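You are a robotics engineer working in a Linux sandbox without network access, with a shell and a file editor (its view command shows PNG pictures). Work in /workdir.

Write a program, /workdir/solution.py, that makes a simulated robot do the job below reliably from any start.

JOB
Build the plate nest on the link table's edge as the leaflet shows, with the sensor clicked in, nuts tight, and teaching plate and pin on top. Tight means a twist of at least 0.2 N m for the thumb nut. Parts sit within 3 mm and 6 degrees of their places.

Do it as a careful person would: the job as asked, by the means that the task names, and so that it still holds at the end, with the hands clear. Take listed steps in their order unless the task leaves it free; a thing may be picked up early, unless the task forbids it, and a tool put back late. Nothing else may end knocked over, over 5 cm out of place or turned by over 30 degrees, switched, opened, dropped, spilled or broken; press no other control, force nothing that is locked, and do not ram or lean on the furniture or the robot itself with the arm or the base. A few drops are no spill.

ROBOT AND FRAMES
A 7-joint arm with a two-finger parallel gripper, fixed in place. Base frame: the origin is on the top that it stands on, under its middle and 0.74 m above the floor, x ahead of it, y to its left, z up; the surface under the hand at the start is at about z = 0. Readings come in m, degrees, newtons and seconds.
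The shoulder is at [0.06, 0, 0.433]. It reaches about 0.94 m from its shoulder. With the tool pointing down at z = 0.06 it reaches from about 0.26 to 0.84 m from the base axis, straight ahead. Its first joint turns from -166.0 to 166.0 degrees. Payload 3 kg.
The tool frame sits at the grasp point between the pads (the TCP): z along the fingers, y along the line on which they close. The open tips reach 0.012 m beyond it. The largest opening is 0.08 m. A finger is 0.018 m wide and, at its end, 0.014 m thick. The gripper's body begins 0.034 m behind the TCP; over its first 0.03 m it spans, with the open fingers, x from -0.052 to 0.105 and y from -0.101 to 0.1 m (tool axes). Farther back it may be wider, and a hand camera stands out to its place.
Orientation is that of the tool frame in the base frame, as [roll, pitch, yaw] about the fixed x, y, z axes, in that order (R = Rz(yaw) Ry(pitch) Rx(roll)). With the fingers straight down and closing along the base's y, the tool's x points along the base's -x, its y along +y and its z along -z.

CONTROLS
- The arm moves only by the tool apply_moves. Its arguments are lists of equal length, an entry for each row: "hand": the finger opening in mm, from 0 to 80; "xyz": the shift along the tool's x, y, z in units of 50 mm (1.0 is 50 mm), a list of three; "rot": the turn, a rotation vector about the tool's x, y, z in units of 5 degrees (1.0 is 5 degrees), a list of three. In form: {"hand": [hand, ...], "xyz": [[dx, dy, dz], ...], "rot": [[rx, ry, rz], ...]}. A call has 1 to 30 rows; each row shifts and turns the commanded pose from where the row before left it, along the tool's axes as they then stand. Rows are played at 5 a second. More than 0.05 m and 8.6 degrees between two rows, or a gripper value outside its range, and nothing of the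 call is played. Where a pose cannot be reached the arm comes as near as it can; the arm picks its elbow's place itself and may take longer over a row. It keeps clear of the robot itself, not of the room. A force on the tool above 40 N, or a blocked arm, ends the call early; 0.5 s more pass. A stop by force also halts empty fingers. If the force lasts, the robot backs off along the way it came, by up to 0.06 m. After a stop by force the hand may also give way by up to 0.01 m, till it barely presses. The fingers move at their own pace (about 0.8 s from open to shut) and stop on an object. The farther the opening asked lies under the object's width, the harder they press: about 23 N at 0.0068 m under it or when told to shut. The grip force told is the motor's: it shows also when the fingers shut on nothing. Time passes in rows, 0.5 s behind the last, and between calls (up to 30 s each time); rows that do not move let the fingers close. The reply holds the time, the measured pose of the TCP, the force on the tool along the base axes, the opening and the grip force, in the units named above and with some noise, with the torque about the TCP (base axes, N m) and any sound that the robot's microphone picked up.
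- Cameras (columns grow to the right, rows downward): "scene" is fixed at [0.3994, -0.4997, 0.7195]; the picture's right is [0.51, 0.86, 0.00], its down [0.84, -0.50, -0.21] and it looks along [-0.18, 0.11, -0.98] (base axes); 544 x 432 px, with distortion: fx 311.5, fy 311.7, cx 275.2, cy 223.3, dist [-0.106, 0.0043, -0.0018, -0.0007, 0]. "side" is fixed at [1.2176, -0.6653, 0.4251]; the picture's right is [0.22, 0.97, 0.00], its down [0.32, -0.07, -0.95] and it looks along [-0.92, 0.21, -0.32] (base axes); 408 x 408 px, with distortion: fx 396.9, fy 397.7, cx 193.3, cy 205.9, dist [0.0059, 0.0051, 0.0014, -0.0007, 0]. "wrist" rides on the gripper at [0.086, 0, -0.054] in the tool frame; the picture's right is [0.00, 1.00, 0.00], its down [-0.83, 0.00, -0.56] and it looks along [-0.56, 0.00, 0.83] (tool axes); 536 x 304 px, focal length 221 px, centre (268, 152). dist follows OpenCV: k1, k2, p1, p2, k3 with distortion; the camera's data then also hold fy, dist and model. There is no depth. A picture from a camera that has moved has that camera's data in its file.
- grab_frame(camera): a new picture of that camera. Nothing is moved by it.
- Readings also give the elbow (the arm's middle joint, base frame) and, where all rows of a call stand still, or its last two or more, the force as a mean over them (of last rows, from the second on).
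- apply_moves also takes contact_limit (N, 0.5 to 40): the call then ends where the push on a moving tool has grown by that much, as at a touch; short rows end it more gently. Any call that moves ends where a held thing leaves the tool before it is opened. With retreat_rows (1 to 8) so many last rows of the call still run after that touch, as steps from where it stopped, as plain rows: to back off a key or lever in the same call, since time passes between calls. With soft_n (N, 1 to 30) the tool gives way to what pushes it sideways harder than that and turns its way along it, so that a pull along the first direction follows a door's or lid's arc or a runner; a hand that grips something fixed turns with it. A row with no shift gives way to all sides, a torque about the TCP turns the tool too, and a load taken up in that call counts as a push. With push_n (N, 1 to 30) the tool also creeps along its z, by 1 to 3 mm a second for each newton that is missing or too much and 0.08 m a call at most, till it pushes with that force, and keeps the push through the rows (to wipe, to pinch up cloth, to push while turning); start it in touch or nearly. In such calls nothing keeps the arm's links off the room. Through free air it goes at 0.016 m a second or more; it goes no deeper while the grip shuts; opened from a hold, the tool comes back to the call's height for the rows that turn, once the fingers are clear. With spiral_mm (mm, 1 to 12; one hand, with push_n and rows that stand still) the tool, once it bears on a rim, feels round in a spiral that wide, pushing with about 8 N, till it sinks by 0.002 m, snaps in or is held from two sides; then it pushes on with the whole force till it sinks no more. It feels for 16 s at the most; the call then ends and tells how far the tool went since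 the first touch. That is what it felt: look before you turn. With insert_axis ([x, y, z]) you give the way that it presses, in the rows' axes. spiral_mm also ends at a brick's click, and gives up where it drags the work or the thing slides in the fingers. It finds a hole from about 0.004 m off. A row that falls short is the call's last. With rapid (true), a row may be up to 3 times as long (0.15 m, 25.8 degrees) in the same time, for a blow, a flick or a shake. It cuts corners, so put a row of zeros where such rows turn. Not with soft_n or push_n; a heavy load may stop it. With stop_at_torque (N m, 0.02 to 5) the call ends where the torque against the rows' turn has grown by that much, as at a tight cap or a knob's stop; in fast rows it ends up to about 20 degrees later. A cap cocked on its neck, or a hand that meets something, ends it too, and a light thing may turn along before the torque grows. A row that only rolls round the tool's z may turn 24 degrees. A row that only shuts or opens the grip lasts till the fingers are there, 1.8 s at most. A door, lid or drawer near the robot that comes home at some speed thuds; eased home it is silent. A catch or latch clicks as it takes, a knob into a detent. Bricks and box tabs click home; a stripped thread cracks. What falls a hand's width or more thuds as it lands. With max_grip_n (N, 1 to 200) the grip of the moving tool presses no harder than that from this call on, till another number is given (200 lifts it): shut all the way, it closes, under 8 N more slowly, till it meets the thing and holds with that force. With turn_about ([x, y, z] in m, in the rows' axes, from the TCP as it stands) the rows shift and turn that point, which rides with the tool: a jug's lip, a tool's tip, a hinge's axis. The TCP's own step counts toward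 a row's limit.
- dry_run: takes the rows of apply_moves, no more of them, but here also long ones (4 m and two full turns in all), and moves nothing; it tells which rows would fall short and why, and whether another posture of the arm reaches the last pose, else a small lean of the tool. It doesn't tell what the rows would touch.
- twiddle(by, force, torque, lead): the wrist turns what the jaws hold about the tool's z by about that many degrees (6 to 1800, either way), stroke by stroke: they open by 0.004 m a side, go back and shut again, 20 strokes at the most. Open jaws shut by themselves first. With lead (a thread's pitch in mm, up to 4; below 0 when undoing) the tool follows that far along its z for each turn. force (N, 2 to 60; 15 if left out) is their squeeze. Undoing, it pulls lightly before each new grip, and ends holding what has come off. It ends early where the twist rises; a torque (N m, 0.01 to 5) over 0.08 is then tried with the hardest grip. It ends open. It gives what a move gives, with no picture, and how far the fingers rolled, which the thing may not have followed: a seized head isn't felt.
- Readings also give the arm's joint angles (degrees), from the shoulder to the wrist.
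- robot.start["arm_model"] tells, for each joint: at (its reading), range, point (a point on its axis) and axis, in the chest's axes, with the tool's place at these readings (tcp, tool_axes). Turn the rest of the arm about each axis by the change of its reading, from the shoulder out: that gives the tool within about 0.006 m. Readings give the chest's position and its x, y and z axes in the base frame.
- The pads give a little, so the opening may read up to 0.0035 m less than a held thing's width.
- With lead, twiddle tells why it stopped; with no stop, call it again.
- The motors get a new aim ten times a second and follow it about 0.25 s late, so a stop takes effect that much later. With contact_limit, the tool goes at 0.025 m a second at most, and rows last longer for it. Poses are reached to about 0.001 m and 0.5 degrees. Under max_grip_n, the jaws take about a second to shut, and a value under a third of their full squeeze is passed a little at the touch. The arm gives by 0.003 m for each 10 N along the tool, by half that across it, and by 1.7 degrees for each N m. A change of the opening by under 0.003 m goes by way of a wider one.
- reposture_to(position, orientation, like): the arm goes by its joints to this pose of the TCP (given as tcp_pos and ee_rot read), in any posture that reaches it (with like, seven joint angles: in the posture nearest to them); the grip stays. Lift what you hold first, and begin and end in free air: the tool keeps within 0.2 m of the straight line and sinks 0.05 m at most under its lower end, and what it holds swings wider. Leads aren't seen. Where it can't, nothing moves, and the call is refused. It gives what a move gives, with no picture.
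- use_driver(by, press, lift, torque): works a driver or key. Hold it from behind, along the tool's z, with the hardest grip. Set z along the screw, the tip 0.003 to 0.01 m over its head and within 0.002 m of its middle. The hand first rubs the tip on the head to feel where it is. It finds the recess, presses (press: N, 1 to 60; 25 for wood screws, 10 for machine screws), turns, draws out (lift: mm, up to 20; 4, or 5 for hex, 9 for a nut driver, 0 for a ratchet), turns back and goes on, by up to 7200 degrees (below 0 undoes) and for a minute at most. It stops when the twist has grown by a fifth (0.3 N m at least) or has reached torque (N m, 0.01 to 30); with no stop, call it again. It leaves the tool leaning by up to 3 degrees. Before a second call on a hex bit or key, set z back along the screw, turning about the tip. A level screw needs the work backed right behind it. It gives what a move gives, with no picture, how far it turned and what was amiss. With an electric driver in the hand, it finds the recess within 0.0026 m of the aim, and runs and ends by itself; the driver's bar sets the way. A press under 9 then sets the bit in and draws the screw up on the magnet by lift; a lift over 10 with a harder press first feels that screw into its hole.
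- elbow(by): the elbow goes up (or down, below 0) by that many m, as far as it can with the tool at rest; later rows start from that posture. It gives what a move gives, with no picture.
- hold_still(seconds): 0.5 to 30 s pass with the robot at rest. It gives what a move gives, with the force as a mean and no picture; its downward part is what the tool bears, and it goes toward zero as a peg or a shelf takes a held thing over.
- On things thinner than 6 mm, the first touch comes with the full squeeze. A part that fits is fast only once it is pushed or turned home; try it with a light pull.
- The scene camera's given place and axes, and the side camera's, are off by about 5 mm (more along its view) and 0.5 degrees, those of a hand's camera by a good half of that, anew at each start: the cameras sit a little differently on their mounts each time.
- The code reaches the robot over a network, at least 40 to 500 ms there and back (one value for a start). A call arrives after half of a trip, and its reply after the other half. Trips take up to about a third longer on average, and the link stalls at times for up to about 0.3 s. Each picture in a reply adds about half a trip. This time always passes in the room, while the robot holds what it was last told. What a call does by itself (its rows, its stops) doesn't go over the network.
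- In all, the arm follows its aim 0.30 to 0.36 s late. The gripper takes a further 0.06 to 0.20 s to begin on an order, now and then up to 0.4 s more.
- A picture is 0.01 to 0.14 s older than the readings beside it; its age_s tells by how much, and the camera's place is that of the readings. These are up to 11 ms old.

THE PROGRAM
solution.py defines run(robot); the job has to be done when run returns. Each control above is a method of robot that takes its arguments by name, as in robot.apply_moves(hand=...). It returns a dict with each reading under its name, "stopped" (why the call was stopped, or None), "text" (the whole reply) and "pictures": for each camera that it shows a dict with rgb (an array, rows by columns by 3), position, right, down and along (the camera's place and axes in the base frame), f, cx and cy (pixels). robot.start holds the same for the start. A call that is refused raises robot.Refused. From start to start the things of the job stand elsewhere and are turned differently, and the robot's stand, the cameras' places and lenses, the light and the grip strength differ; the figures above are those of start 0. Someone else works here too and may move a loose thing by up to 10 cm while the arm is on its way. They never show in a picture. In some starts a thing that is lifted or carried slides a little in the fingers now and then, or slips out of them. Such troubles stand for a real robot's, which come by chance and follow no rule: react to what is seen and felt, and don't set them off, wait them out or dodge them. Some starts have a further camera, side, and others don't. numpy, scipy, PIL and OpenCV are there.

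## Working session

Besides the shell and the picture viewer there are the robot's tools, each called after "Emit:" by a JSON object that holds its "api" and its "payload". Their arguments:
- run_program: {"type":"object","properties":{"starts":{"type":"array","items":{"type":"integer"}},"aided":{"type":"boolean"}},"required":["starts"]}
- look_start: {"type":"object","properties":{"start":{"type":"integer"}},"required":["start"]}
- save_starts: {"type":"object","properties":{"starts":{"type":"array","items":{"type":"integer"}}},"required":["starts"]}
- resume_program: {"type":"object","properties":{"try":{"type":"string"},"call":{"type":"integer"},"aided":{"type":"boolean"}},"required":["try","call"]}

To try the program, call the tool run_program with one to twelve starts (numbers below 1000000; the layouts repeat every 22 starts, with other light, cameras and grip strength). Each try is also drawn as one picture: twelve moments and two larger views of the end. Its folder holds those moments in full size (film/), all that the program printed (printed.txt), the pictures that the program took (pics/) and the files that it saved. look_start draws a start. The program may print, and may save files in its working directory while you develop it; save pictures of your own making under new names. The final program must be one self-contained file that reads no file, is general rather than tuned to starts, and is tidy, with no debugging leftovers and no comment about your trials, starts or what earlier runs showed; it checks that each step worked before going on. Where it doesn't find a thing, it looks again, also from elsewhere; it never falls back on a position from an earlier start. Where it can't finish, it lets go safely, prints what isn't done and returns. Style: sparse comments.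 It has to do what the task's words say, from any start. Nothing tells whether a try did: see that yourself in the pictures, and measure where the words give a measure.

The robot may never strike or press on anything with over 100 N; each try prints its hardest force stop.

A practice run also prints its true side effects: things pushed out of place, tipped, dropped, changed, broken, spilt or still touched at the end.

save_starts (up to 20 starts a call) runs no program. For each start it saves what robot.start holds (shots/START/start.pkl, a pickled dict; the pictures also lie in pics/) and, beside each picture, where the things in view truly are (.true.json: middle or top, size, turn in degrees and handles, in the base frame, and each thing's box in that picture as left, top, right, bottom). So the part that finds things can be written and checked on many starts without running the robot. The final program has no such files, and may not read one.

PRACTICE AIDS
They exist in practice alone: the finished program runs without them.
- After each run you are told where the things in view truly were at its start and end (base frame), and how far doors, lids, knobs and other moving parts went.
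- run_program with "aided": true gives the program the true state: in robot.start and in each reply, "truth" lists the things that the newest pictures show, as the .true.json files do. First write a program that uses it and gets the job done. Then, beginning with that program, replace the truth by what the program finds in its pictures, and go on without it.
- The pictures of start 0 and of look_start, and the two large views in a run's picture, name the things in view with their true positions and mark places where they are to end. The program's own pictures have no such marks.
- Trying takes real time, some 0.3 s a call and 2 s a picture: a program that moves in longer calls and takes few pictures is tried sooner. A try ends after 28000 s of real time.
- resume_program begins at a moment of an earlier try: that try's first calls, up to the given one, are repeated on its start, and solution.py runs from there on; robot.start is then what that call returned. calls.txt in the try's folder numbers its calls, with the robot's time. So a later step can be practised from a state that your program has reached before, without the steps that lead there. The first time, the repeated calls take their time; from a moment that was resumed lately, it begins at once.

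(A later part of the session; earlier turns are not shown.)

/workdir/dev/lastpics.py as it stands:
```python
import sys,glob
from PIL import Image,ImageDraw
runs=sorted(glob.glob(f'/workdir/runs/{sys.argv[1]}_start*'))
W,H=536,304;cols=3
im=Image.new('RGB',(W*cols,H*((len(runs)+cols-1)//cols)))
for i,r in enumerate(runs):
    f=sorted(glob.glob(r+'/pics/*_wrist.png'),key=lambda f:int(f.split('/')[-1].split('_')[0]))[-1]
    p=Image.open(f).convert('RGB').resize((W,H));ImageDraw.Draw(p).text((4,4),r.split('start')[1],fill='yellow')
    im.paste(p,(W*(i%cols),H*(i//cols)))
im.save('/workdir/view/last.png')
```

View /workdir/view/last.png

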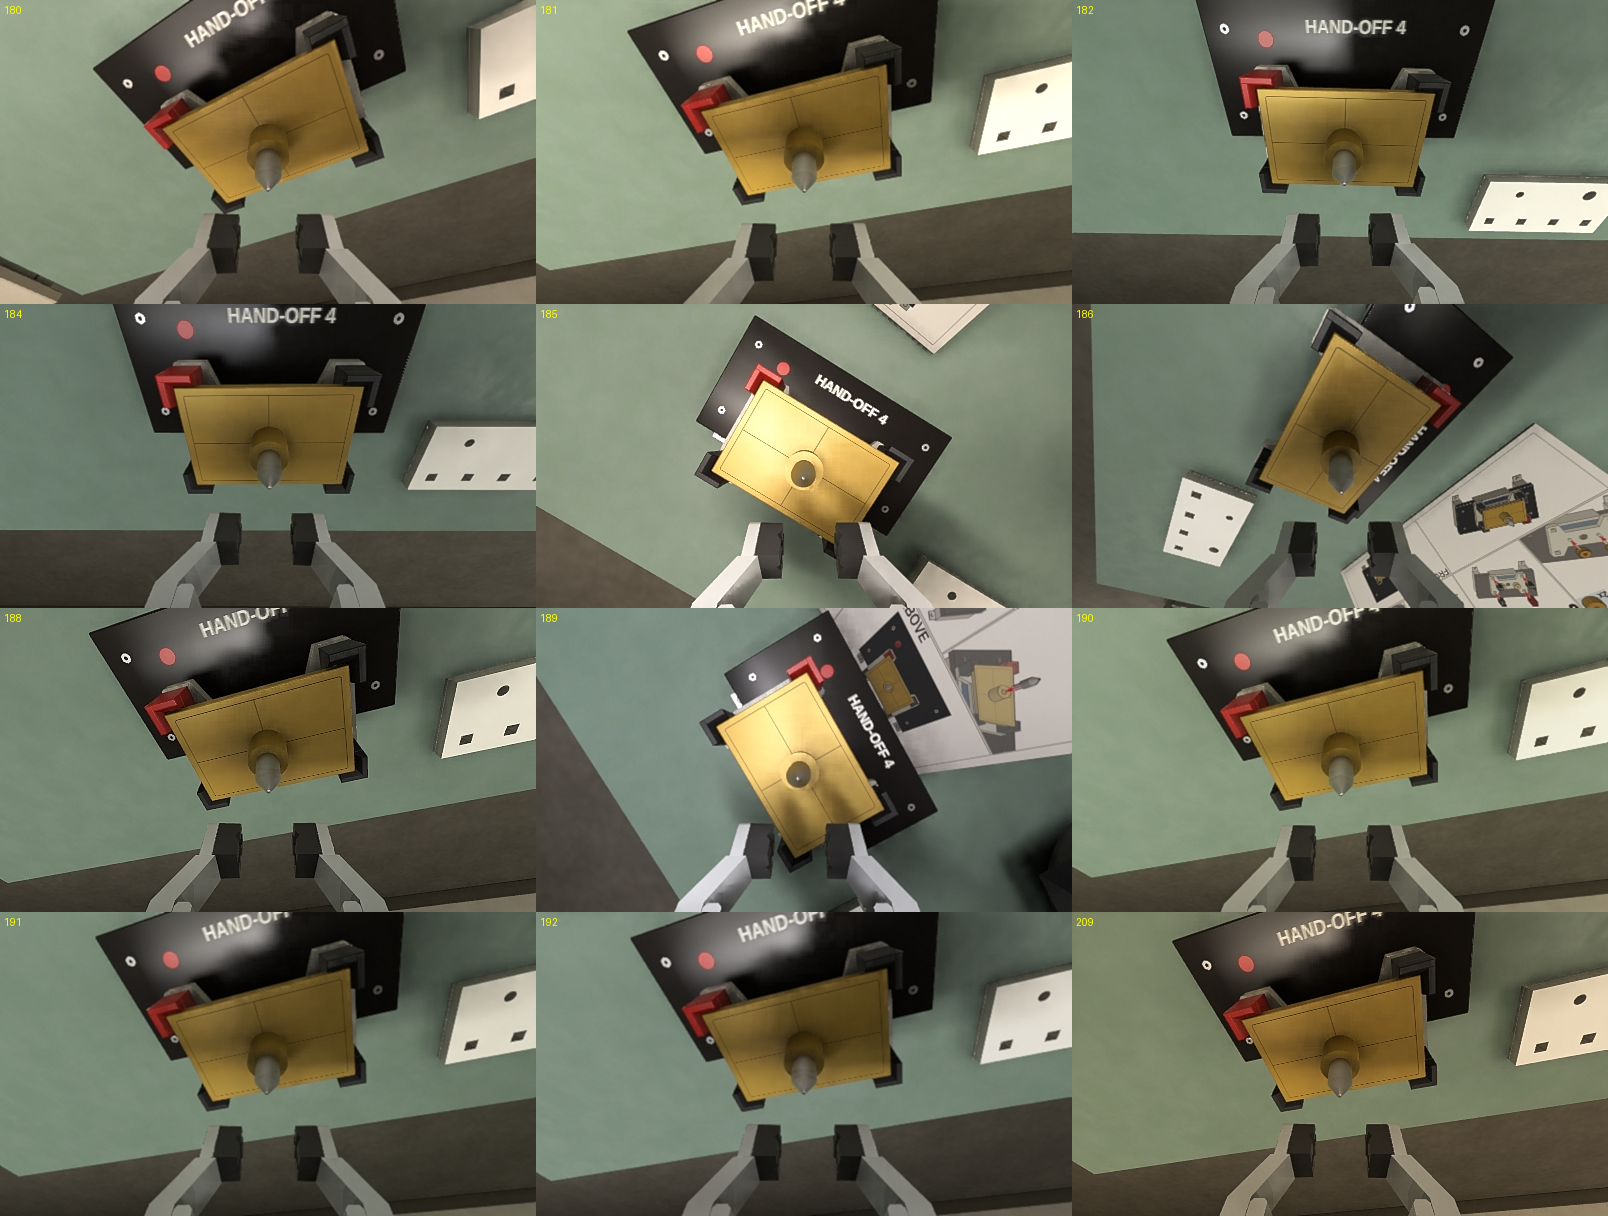

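Emit:
{"api": "run_program", "payload": {"starts": [193,194,195,196,197,198,199,200,201,205,226,231]}}

```text
start 193: the program ran to its end; ended at 672 s after 323 calls; force stops 0; side effects: none; picture: runs/045_start193/film.png
truly, at the start (base frame, m): height spacer middle [0.54, -0.309, 0.009], turned 163.0 degrees; nest deck middle [0.64, -0.448, 0.005], turned -94.0 degrees; corner guide middle [0.339, -0.24, 0.022], turned -175.0 degrees; corner guide middle [0.355, -0.005, 0.022], turned 5.0 degrees; corner guide middle [0.296, 0.289, 0.022], turned -165.0 degrees; corner guide middle [0.207, 0.253, 0.022], turned 100.0 degrees; teaching plate middle [0.203, -0.052, 0.015], turned -151.0 degrees; teaching pin middle [0.27, 0.245, 0.025], turned -24.0 degrees; plate sensor middle [0.414, 0.112, 0.018], turned -106.0 degrees; thumb nut middle [0.265, -0.213, 0.009], turned 52.0 degrees; thumb nut middle [0.666, -0.16, 0.009], turned -84.0 degrees; parts holder middle [0.269, 0.127, 0.01], turned 135.0 degrees
truly, at the end (base frame, m): height spacer middle [0.424, -0.141, 0.061], turned 135.0 degrees; nest deck middle [0.425, -0.141, 0.075], turned 135.0 degrees; corner guide middle [0.352, -0.126, 0.089], turned 135.0 degrees; corner guide middle [0.44, -0.214, 0.089], turned -135.0 degrees; corner guide middle [0.41, -0.069, 0.089], turned 45.0 degrees; corner guide middle [0.497, -0.156, 0.09], turned -45.0 degrees; teaching plate middle [0.425, -0.141, 0.116], turned -45.0 degrees; teaching pin middle [0.425, -0.14, 0.136], turned -40.0 degrees; plate sensor middle [0.424, -0.141, 0.063], turned -121.0 degrees; thumb nut middle [0.445, -0.163, 0.088], turned 43.0 degrees; thumb nut middle [0.403, -0.12, 0.088], turned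 -67.0 degrees; leaflet middle [0.233, -0.41, 0.133], turned 143.0 degrees; parts holder middle [0.269, 0.127, 0.01], turned 135.0 degrees
The plate nest is built.

start 194: the program ran to its end; ended at 707 s after 373 calls; force stops 0; side effects: none; picture: runs/045_start194/film.png
truly, at the start (base frame, m): height spacer middle [0.758, -0.245, 0.009], turned -175.0 degrees; nest deck middle [0.725, -0.483, 0.005], turned 80.0 degrees; corner guide middle [0.645, -0.113, 0.022], turned -122.0 degrees; corner guide middle [0.466, 0.185, 0.022], turned -141.0 degrees; corner guide middle [0.635, -0.026, 0.022], turned -21.0 degrees; corner guide middle [0.308, 0.222, 0.022], turned 48.0 degrees; teaching plate middle [0.265, -0.12, 0.015], turned 55.0 degrees; teaching pin middle [0.517, 0.035, 0.025], turned 119.0 degrees; plate sensor middle [0.322, 0.035, 0.018], turned 141.0 degrees; thumb nut middle [0.379, -0.133, 0.009], turned 30.0 degrees; thumb nut middle [0.549, -0.07, 0.009], turned 46.0 degrees; parts holder middle [0.375, 0.092, 0.01], turned 135.0 degrees
truly, at the end (base frame, m): height spacer middle [0.531, -0.177, 0.061], turned 135.0 degrees; nest deck middle [0.53, -0.176, 0.075], turned -45.0 degrees; corner guide middle [0.458, -0.161, 0.089], turned 135.0 degrees; corner guide middle [0.545, -0.249, 0.089], turned -135.0 degrees; corner guide middle [0.515, -0.104, 0.089], turned 45.0 degrees; corner guide middle [0.603, -0.191, 0.089], turned -45.0 degrees; teaching plate middle [0.529, -0.176, 0.116], turned 135.0 degrees; teaching pin middle [0.529, -0.176, 0.136], turned 149.0 degrees; plate sensor middle [0.53, -0.177, 0.063], turned 51.0 degrees; thumb nut middle [0.509, -0.156, 0.088], turned 103.0 degrees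; thumb nut middle [0.552, -0.198, 0.088], turned -15.0 degrees; leaflet middle [0.335, -0.459, 0.133], turned 137.0 degrees; parts holder middle [0.375, 0.092, 0.01], turned 135.0 degrees
Trying again: the force on the tool changed by as much as was asked.
Trying again: the second nut does not go in.
The plate nest is built.

start 195: the program ran to its end; ended at 719 s after 318 calls; force stops 0; side effects: none; picture: runs/045_start195/film.png
truly, at the start (base frame, m): height spacer middle [0.502, -0.606, 0.009], turned 55.0 degrees; nest deck middle [0.253, -0.627, 0.005], turned 27.0 degrees; corner guide middle [0.339, -0.212, 0.022], turned 170.0 degrees; corner guide middle [0.226, -0.21, 0.022], turned -107.0 degrees; corner guide middle [0.421, -0.591, 0.022], turned 156.0 degrees; corner guide middle [0.46, -0.339, 0.022], turned -75.0 degrees; teaching plate middle [0.266, -0.105, 0.015], turned 88.0 degrees; teaching pin middle [0.475, -0.27, 0.025], turned 19.0 degrees; plate sensor middle [0.328, -0.263, 0.018], turned 93.0 degrees; thumb nut middle [0.465, -0.494, 0.009], turned -45.0 degrees; thumb nut middle [0.53, -0.186, 0.009], turned 178.0 degrees; parts holder middle [0.43, -0.1, 0.01], turned 90.0 degrees
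truly, at the end (base frame, m): height spacer middle [0.351, -0.4, 0.061], turned -90.0 degrees; nest deck middle [0.35, -0.4, 0.075], turned -90.0 degrees; corner guide middle [0.391, -0.338, 0.089], turned 0.0 degrees; corner guide middle [0.309, -0.461, 0.089], turned 180.0 degrees; corner guide middle [0.39, -0.461, 0.09], turned -90.0 degrees; corner guide middle [0.31, -0.338, 0.089], turned 90.0 degrees; teaching plate middle [0.351, -0.399, 0.116], turned 90.0 degrees; teaching pin middle [0.351, -0.399, 0.136], turned 21.0 degrees; plate sensor middle [0.35, -0.4, 0.063], turned 124.0 degrees; thumb nut middle [0.35, -0.43, 0.088], turned -102.0 degrees; thumb nut middle [0.35, -0.37, 0.088], turned 105.0 degrees; leaflet middle [0.013, -0.457, 0.133], turned 94.0 degrees; parts holder middle [0.43, -0.1, 0.01], turned 90.0 degrees
The plate nest is built.

start 196: the program ran to its end; ended at 775 s after 350 calls; force stops 0; side effects: none; picture: runs/045_start196/film.png
truly, at the start (base frame, m): height spacer middle [0.306, 0.08, 0.009], turned 66.0 degrees; nest deck middle [0.173, 0.24, 0.005], turned -38.0 degrees; corner guide middle [0.766, 0.392, 0.022], turned 99.0 degrees; corner guide middle [0.688, 0.329, 0.022], turned 166.0 degrees; corner guide middle [0.357, 0.459, 0.022], turned -13.0 degrees; corner guide middle [0.632, 0.296, 0.022], turned -91.0 degrees; teaching plate middle [0.511, 0.584, 0.015], turned -137.0 degrees; teaching pin middle [0.43, 0.127, 0.025], turned 165.0 degrees; plate sensor middle [0.493, 0.323, 0.018], turned -96.0 degrees; thumb nut middle [0.574, 0.283, 0.009], turned -7.0 degrees; thumb nut middle [0.396, 0.197, 0.009], turned 152.0 degrees
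truly, at the end (base frame, m): height spacer middle [0.389, 0.318, 0.061], turned 45.0 degrees; nest deck middle [0.389, 0.318, 0.075], turned 44.0 degrees; corner guide middle [0.461, 0.332, 0.089], turned -46.0 degrees; corner guide middle [0.317, 0.304, 0.09], turned 134.0 degrees; corner guide middle [0.405, 0.39, 0.089], turned 45.0 degrees; corner guide middle [0.373, 0.246, 0.09], turned -136.0 degrees; teaching plate middle [0.389, 0.317, 0.116], turned -136.0 degrees; teaching pin middle [0.389, 0.317, 0.136], turned -163.0 degrees; plate sensor middle [0.389, 0.318, 0.063], turned -156.0 degrees; thumb nut middle [0.41, 0.339, 0.088], turned 26.0 degrees; thumb nut middle [0.368, 0.297, 0.088], turned -78.0 degrees; leaflet middle [0.171, 0.564, 0.133], turned 42.0 degrees; parts holder middle [0.658, 0.474, 0.01], turned 45.0 degrees
Trying again: the deck is not where it was.
The plate nest is built.

start 197: the program ran to its end; ended at 722 s after 321 calls; force stops 0; side effects: none; picture: runs/045_start197/film.png
truly, at the start (base frame, m): height spacer middle [0.658, 0.442, 0.009], turned -67.0 degrees; nest deck middle [0.811, 0.239, 0.005], turned -163.0 degrees; corner guide middle [0.56, 0.351, 0.022], turned 163.0 degrees; corner guide middle [0.24, 0.289, 0.022], turned 100.0 degrees; corner guide middle [0.534, 0.443, 0.022], turned -154.0 degrees; corner guide middle [0.311, 0.509, 0.022], turned -40.0 degrees; teaching plate middle [0.43, 0.458, 0.015], turned -72.0 degrees; teaching pin middle [0.088, 0.394, 0.025], turned -169.0 degrees; plate sensor middle [0.215, 0.485, 0.018], turned -113.0 degrees; thumb nut middle [0.304, 0.289, 0.009], turned -71.0 degrees; thumb nut middle [0.054, 0.343, 0.009], turned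 23.0 degrees; leaflet middle [0.575, -0.021, 0.133], turned 179.0 degrees
truly, at the end (base frame, m): height spacer middle [0.55, 0.3, 0.061], turned -179.0 degrees; nest deck middle [0.551, 0.299, 0.075], turned 180.0 degrees; corner guide middle [0.489, 0.259, 0.09], turned 180.0 degrees; corner guide middle [0.612, 0.259, 0.09], turned -90.0 degrees; corner guide middle [0.489, 0.34, 0.09], turned 90.0 degrees; corner guide middle [0.612, 0.34, 0.089], turned 0.0 degrees; teaching plate middle [0.55, 0.299, 0.116], turned 180.0 degrees; teaching pin middle [0.55, 0.298, 0.136], turned 88.0 degrees; plate sensor middle [0.55, 0.3, 0.063], turned 97.0 degrees; thumb nut middle [0.58, 0.3, 0.088], turned -153.0 degrees; thumb nut middle [0.52, 0.3, 0.088], turned -148.0 degrees; leaflet middle [0.575, -0.021, 0.133], turned 179.0 degrees; parts holder middle [0.25, 0.38, 0.01], turned 180.0 degrees
The plate nest is built.

start 198: the program ran to its end; ended at 728 s after 378 calls; force stops 0; side effects: none; picture: runs/045_start198/film.png
truly, at the start (base frame, m): height spacer middle [0.059, -0.31, 0.009], turned -179.0 degrees; nest deck middle [0.035, -0.192, 0.005], turned -176.0 degrees; corner guide middle [0.68, -0.52, 0.022], turned -105.0 degrees; corner guide middle [0.622, -0.535, 0.022], turned -26.0 degrees; corner guide middle [0.426, -0.524, 0.022], turned -104.0 degrees; corner guide middle [0.471, -0.556, 0.022], turned -5.0 degrees; teaching plate middle [0.542, -0.298, 0.015], turned -16.0 degrees; teaching pin middle [0.398, -0.444, 0.025], turned -105.0 degrees; plate sensor middle [0.727, -0.307, 0.018], turned 177.0 degrees; thumb nut middle [0.203, -0.487, 0.009], turned 57.0 degrees; thumb nut middle [0.366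, -0.393, 0.009], turned -44.0 degrees; leaflet middle [0.368, -0.11, 0.133], turned -2.0 degrees; parts holder middle [0.6, -0.43, 0.01], turned 0.0 degrees
truly, at the end (base frame, m): height spacer middle [0.3, -0.35, 0.061], turned -179.0 degrees; nest deck middle [0.3, -0.35, 0.075], turned 0.0 degrees; corner guide middle [0.361, -0.391, 0.089], turned -90.0 degrees; corner guide middle [0.238, -0.309, 0.089], turned 90.0 degrees; corner guide middle [0.361, -0.31, 0.089], turned 0.0 degrees; corner guide middle [0.238, -0.39, 0.089], turned -180.0 degrees; teaching plate middle [0.3, -0.35, 0.116], turned 0.0 degrees; teaching pin middle [0.301, -0.35, 0.136], turned -30.0 degrees; plate sensor middle [0.3, -0.35, 0.063], turned -153.0 degrees; thumb nut middle [0.33, -0.35, 0.088], turned -59.0 degrees; thumb nut middle [0.27, -0.35, 0.088], turned 102.0 degrees; leaflet middle [0.368, -0.11, 0.133], turned -2.0 degrees; parts holder middle [0.6, -0.43, 0.01], turned 0.0 degrees
Trying again: the force on the tool changed by as much as was asked.
Trying again: the held thing left the tool.
Trying again: the held thing left the tool.
The plate nest is built.

start 199: the program ran to its end; ended at 670 s after 330 calls; force stops 0; side effects: none; picture: runs/045_start199/film.png
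truly, at the start (base frame, m): height spacer middle [0.282, 0.271, 0.009], turned -174.0 degrees; nest deck middle [-0.033, 0.312, 0.005], turned 68.0 degrees; corner guide middle [0.397, 0.655, 0.022], turned 12.0 degrees; corner guide middle [0.39, 0.328, 0.022], turned -81.0 degrees; corner guide middle [0.584, 0.481, 0.022], turned 112.0 degrees; corner guide middle [0.313, 0.368, 0.022], turned -81.0 degrees; teaching plate middle [0.301, 0.602, 0.015], turned 131.0 degrees; teaching pin middle [0.376, 0.372, 0.025], turned -12.0 degrees; plate sensor middle [0.607, 0.647, 0.018], turned -118.0 degrees; thumb nut middle [0.438, 0.356, 0.009], turned 9.0 degrees; thumb nut middle [0.662, 0.521, 0.009], turned -5.0 degrees; leaflet middle [-0.001, 0.626, 0.133], turned 43.0 degrees
truly, at the end (base frame, m): height spacer middle [0.248, 0.389, 0.061], turned -135.0 degrees; nest deck middle [0.248, 0.388, 0.075], turned -135.0 degrees; corner guide middle [0.232, 0.316, 0.089], turned -135.0 degrees; corner guide middle [0.175, 0.374, 0.089], turned 135.0 degrees; corner guide middle [0.32, 0.403, 0.089], turned -45.0 degrees; corner guide middle [0.263, 0.46, 0.089], turned 45.0 degrees; teaching plate middle [0.247, 0.388, 0.116], turned 45.0 degrees; teaching pin middle [0.246, 0.388, 0.136], turned 165.0 degrees; plate sensor middle [0.248, 0.389, 0.063], turned 62.0 degrees; thumb nut middle [0.226, 0.368, 0.088], turned 76.0 degrees; thumb nut middle [0.269, 0.41, 0.088], turned -3.0 degrees; leaflet middle [-0.001, 0.626, 0.133], turned 43.0 degrees; parts holder middle [0.516, 0.544, 0.01], turned 45.0 degrees
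The plate nest is built.

start 200: the program ran to its end; ended at 708 s after 319 calls; force stops 0; side effects: none; picture: runs/045_start200/film.png
truly, at the start (base frame, m): height spacer middle [0.838, -0.138, 0.009], turned -143.0 degrees; nest deck middle [0.768, -0.329, 0.005], turned 157.0 degrees; corner guide middle [0.729, 0.067, 0.022], turned 158.0 degrees; corner guide middle [0.477, -0.181, 0.022], turned 99.0 degrees; corner guide middle [0.653, 0.059, 0.022], turned 11.0 degrees; corner guide middle [0.422, 0.312, 0.022], turned -15.0 degrees; teaching plate middle [0.382, 0.036, 0.015], turned 149.0 degrees; teaching pin middle [0.759, -0.096, 0.025], turned 168.0 degrees; plate sensor middle [0.263, 0.291, 0.018], turned 162.0 degrees; thumb nut middle [0.73, -0.048, 0.009], turned 21.0 degrees; thumb nut middle [0.661, -0.063, 0.009], turned 109.0 degrees; parts holder middle [0.445, 0.163, 0.01], turned 135.0 degrees
truly, at the end (base frame, m): height spacer middle [0.601, -0.107, 0.061], turned 135.0 degrees; nest deck middle [0.601, -0.106, 0.075], turned 135.0 degrees; corner guide middle [0.586, -0.034, 0.089], turned 45.0 degrees; corner guide middle [0.615, -0.178, 0.089], turned -135.0 degrees; corner guide middle [0.529, -0.091, 0.089], turned 135.0 degrees; corner guide middle [0.673, -0.121, 0.089], turned -45.0 degrees; teaching plate middle [0.6, -0.106, 0.116], turned 135.0 degrees; teaching pin middle [0.6, -0.106, 0.136], turned -135.0 degrees; plate sensor middle [0.601, -0.106, 0.063], turned 87.0 degrees; thumb nut middle [0.58, -0.085, 0.088], turned -102.0 degrees; thumb nut middle [0.622, -0.127, 0.088], turned -176.0 degrees; leaflet middle [0.432, -0.374, 0.133], turned 142.0 degrees; parts holder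 middle [0.445, 0.163, 0.01], turned 135.0 degrees
The plate nest is built.

start 201: the program ran to its end; ended at 1071 s after 462 calls; force stops 0; side effects: none; picture: runs/045_start201/film.png
truly, at the start (base frame, m): height spacer middle [0.401, 0.275, 0.009], turned -47.0 degrees; nest deck middle [0.289, 0.089, 0.005], turned -157.0 degrees; corner guide middle [0.374, 0.463, 0.022], turned -50.0 degrees; corner guide middle [0.444, 0.505, 0.022], turned -13.0 degrees; corner guide middle [0.263, 0.758, 0.022], turned -93.0 degrees; corner guide middle [0.502, 0.722, 0.022], turned 167.0 degrees; teaching plate middle [0.171, 0.63, 0.015], turned 30.0 degrees; teaching pin middle [0.483, 0.651, 0.025], turned 73.0 degrees; plate sensor middle [0.318, 0.594, 0.018], turned 77.0 degrees; thumb nut middle [0.428, 0.588, 0.009], turned 100.0 degrees; thumb nut middle [0.436, 0.378, 0.009], turned 10.0 degrees
truly, at the end (base frame, m): height spacer middle [0.3, 0.451, 0.061], turned -90.0 degrees; nest deck middle [0.3, 0.45, 0.075], turned -90.0 degrees; corner guide middle [0.259, 0.512, 0.089], turned 90.0 degrees; corner guide middle [0.259, 0.389, 0.089], turned -180.0 degrees; corner guide middle [0.34, 0.512, 0.089], turned 0.0 degrees; corner guide middle [0.34, 0.389, 0.089], turned -90.0 degrees; teaching plate middle [0.3, 0.451, 0.116], turned 90.0 degrees; teaching pin middle [0.3, 0.451, 0.136], turned -28.0 degrees; plate sensor middle [0.3, 0.45, 0.063], turned 92.0 degrees; thumb nut middle [0.3, 0.42, 0.088], turned 101.0 degrees; thumb nut middle [0.3, 0.48, 0.088], turned 59.0 degrees; leaflet middle [-0.038, 0.485, 0.133], turned 94.0 degrees; parts holder middle [0.38, 0.75, 0.01], turned 90.0 degrees
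Trying again: the held thing left the tool.
Trying again: the red guide is not where it was.
Trying again: the held thing left the tool.
Trying again: the force on the tool changed by as much as was asked.
The plate nest is built.

start 205: the program ran to its end; ended at 663 s after 322 calls; force stops 0; side effects: none; picture: runs/045_start205/film.png
truly, at the start (base frame, m): height spacer middle [0.792, -0.064, 0.009], turned 174.0 degrees; nest deck middle [0.63, -0.293, 0.005], turned 137.0 degrees; corner guide middle [0.636, 0.156, 0.022], turned -76.0 degrees; corner guide middle [0.458, 0.315, 0.022], turned 4.0 degrees; corner guide middle [0.469, 0.052, 0.022], turned -60.0 degrees; corner guide middle [0.248, 0.109, 0.022], turned 8.0 degrees; teaching plate middle [0.301, -0.035, 0.015], turned 141.0 degrees; teaching pin middle [0.592, -0.036, 0.025], turned 12.0 degrees; plate sensor middle [0.672, -0.006, 0.018], turned -139.0 degrees; thumb nut middle [0.543, 0.201, 0.009], turned -126.0 degrees; thumb nut middle [0.491, 0.252, 0.009], turned -129.0 degrees; leaflet middle [0.423, -0.354, 0.133], turned 134.0 degrees
truly, at the end (base frame, m): height spacer middle [0.566, -0.071, 0.061], turned 135.0 degrees; nest deck middle [0.565, -0.071, 0.075], turned 135.0 degrees; corner guide middle [0.55, 0.001, 0.089], turned 45.0 degrees; corner guide middle [0.58, -0.143, 0.089], turned -135.0 degrees; corner guide middle [0.493, -0.056, 0.089], turned 135.0 degrees; corner guide middle [0.637, -0.086, 0.089], turned -45.0 degrees; teaching plate middle [0.564, -0.071, 0.116], turned 135.0 degrees; teaching pin middle [0.564, -0.071, 0.136], turned 135.0 degrees; plate sensor middle [0.566, -0.071, 0.063], turned -154.0 degrees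; thumb nut middle [0.544, -0.05, 0.088], turned -111.0 degrees; thumb nut middle [0.587, -0.092, 0.088], turned 170.0 degrees; leaflet middle [0.423, -0.354, 0.133], turned 134.0 degrees; parts holder middle [0.41, 0.198, 0.01], turned 135.0 degrees
The plate nest is built.

start 226: the program ran to its end; ended at 740 s after 343 calls; force stops 0; side effects: none; picture: runs/045_start226/film.png
truly, at the start (base frame, m): height spacer middle [0.729, 0.489, 0.009], turned -101.0 degrees; nest deck middle [0.76, 0.339, 0.005], turned -173.0 degrees; corner guide middle [0.018, 0.375, 0.022], turned 170.0 degrees; corner guide middle [0.457, 0.208, 0.022], turned 123.0 degrees; corner guide middle [0.398, 0.524, 0.022], turned 115.0 degrees; corner guide middle [0.33, 0.355, 0.022], turned -40.0 degrees; teaching plate middle [0.507, 0.474, 0.015], turned -163.0 degrees; teaching pin middle [0.223, 0.561, 0.025], turned 29.0 degrees; plate sensor middle [0.288, 0.368, 0.018], turned 76.0 degrees; thumb nut middle [0.632, 0.481, 0.009], turned 73.0 degrees; thumb nut middle [0.264, 0.287, 0.009], turned -47.0 degrees; leaflet middle [0.541, 0.041, 0.133], turned -172.0 degrees
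truly, at the end (base frame, m): height spacer middle [0.5, 0.35, 0.061], turned -1.0 degrees; nest deck middle [0.5, 0.349, 0.075], turned 180.0 degrees; corner guide middle [0.438, 0.39, 0.089], turned 90.0 degrees; corner guide middle [0.562, 0.309, 0.089], turned -90.0 degrees; corner guide middle [0.438, 0.309, 0.089], turned 180.0 degrees; corner guide middle [0.562, 0.39, 0.089], turned 0.0 degrees; teaching plate middle [0.501, 0.349, 0.116], turned -180.0 degrees; teaching pin middle [0.501, 0.349, 0.136], turned 31.0 degrees; plate sensor middle [0.5, 0.35, 0.063], turned -29.0 degrees; thumb nut middle [0.47, 0.35, 0.088], turned 103.0 degrees; thumb nut middle [0.53, 0.35, 0.088], turned -74.0 degrees; leaflet middle [0.541, 0.041, 0.133], turned -172.0 degrees; parts holder middle [0.193, 0.505, 0.01], turned 180.0 degrees
Trying again: the second nut is not in its place.
The plate nest is built.

start 231: the program ran to its end; ended at 831 s after 399 calls; force stops 0; side effects: none; picture: runs/045_start231/film.png
truly, at the start (base frame, m): height spacer middle [0.508, -0.684, 0.009], turned 88.0 degrees; nest deck middle [0.357, -0.667, 0.005], turned -133.0 degrees; corner guide middle [0.491, -0.371, 0.022], turned -21.0 degrees; corner guide middle [0.522, -0.179, 0.022], turned -14.0 degrees; corner guide middle [0.405, -0.361, 0.022], turned -84.0 degrees; corner guide middle [0.32, -0.228, 0.022], turned -117.0 degrees; teaching plate middle [0.387, 0.104, 0.015], turned -176.0 degrees; teaching pin middle [0.225, -0.031, 0.025], turned 169.0 degrees; plate sensor middle [0.258, -0.071, 0.018], turned 172.0 degrees; thumb nut middle [0.163, -0.202, 0.009], turned -100.0 degrees; thumb nut middle [0.548, -0.489, 0.009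], turned -148.0 degrees; parts holder middle [0.43, -0.1, 0.01], turned 90.0 degrees
truly, at the end (base frame, m): height spacer middle [0.35, -0.399, 0.061], turned 90.0 degrees; nest deck middle [0.35, -0.4, 0.075], turned 90.0 degrees; corner guide middle [0.39, -0.338, 0.089], turned 0.0 degrees; corner guide middle [0.309, -0.462, 0.089], turned -180.0 degrees; corner guide middle [0.309, -0.338, 0.089], turned 90.0 degrees; corner guide middle [0.391, -0.462, 0.089], turned -90.0 degrees; teaching plate middle [0.349, -0.399, 0.116], turned 90.0 degrees; teaching pin middle [0.349, -0.399, 0.136], turned -26.0 degrees; plate sensor middle [0.35, -0.4, 0.063], turned -68.0 degrees; thumb nut middle [0.35, -0.43, 0.088], turned -40.0 degrees; thumb nut middle [0.35, -0.37, 0.088], turned -124.0 degrees; leaflet middle [0.096, -0.475, 0.133], turned 79.0 degrees; parts holder middle [0.43, -0.1, 0.01], turned 90.0 degrees
The plate nest is built.
```

```bash
cd /workdir && python3 dev/lastpics.py 045; cmp solution.py bak/solution_044.py && echo same; grep -n "#" solution.py | grep -v "# -----" | cut -c1-160; grep -n -i "trial\|earlier run\|start [0-9]\|truth\|debug\|__repr__" solution.py
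```

```text
same
193:        # How much of a small circle round an edge is solid tells a true edge from a seam between lofts.
1240:PATIENCE = 100  # pictures for one part
1483:HOLDS = {  # in mm: where the pads take a part, what they must stay above, how they close and how far off they may sit
1492:TOWS = {  # further holds, good only for getting a part into the open
1499:PINCHES = {  # holds that do not bear a part's weight but can drag it
1502:ASKEW = {  # in degrees: tilts from which a part comes upright by itself when it is let go
1505:ENTRY = {  # how deep a part goes into its place
1509:PRESS_SPOTS = {  # where a fingertip can bear on a part to slide it, in each quarter of its top
1846:TIGHT, ENOUGH = 0.28, 0.23  # N m; a weak grip slips before the first
348:    def __repr__(self):
```

View /workdir/view/last.png

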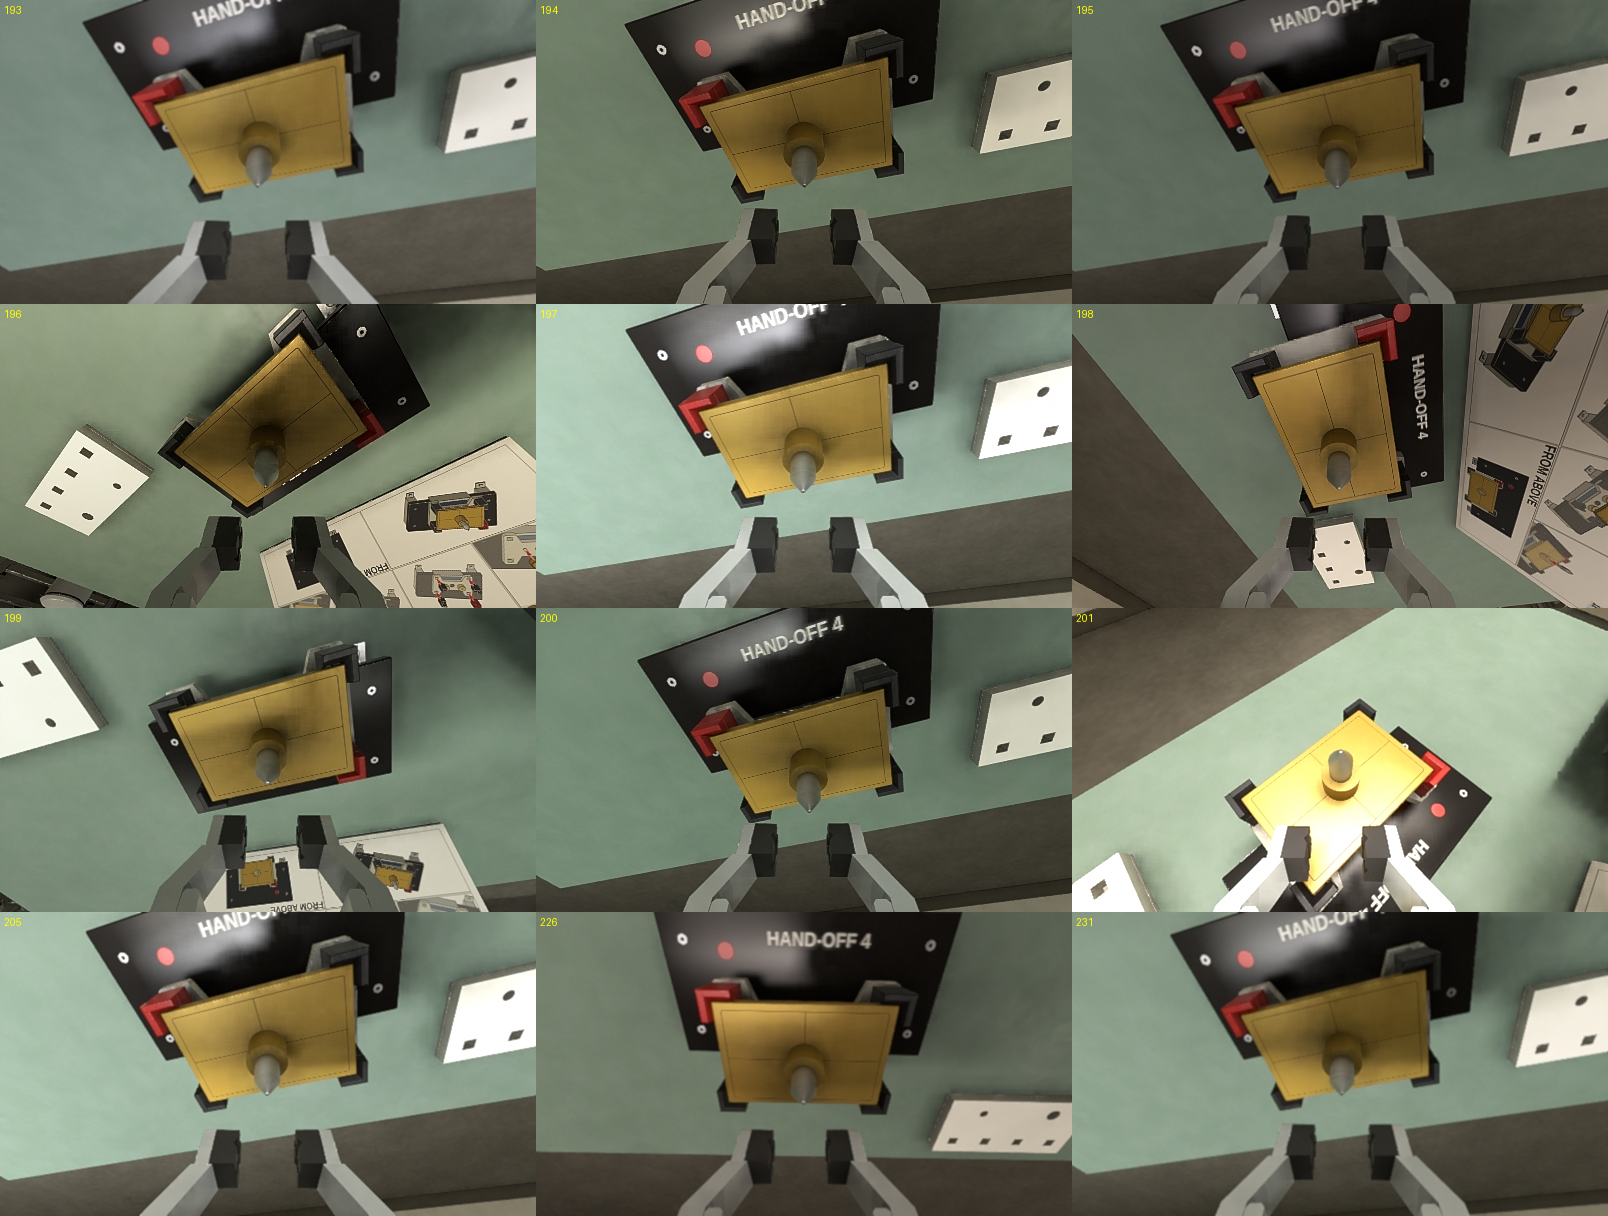

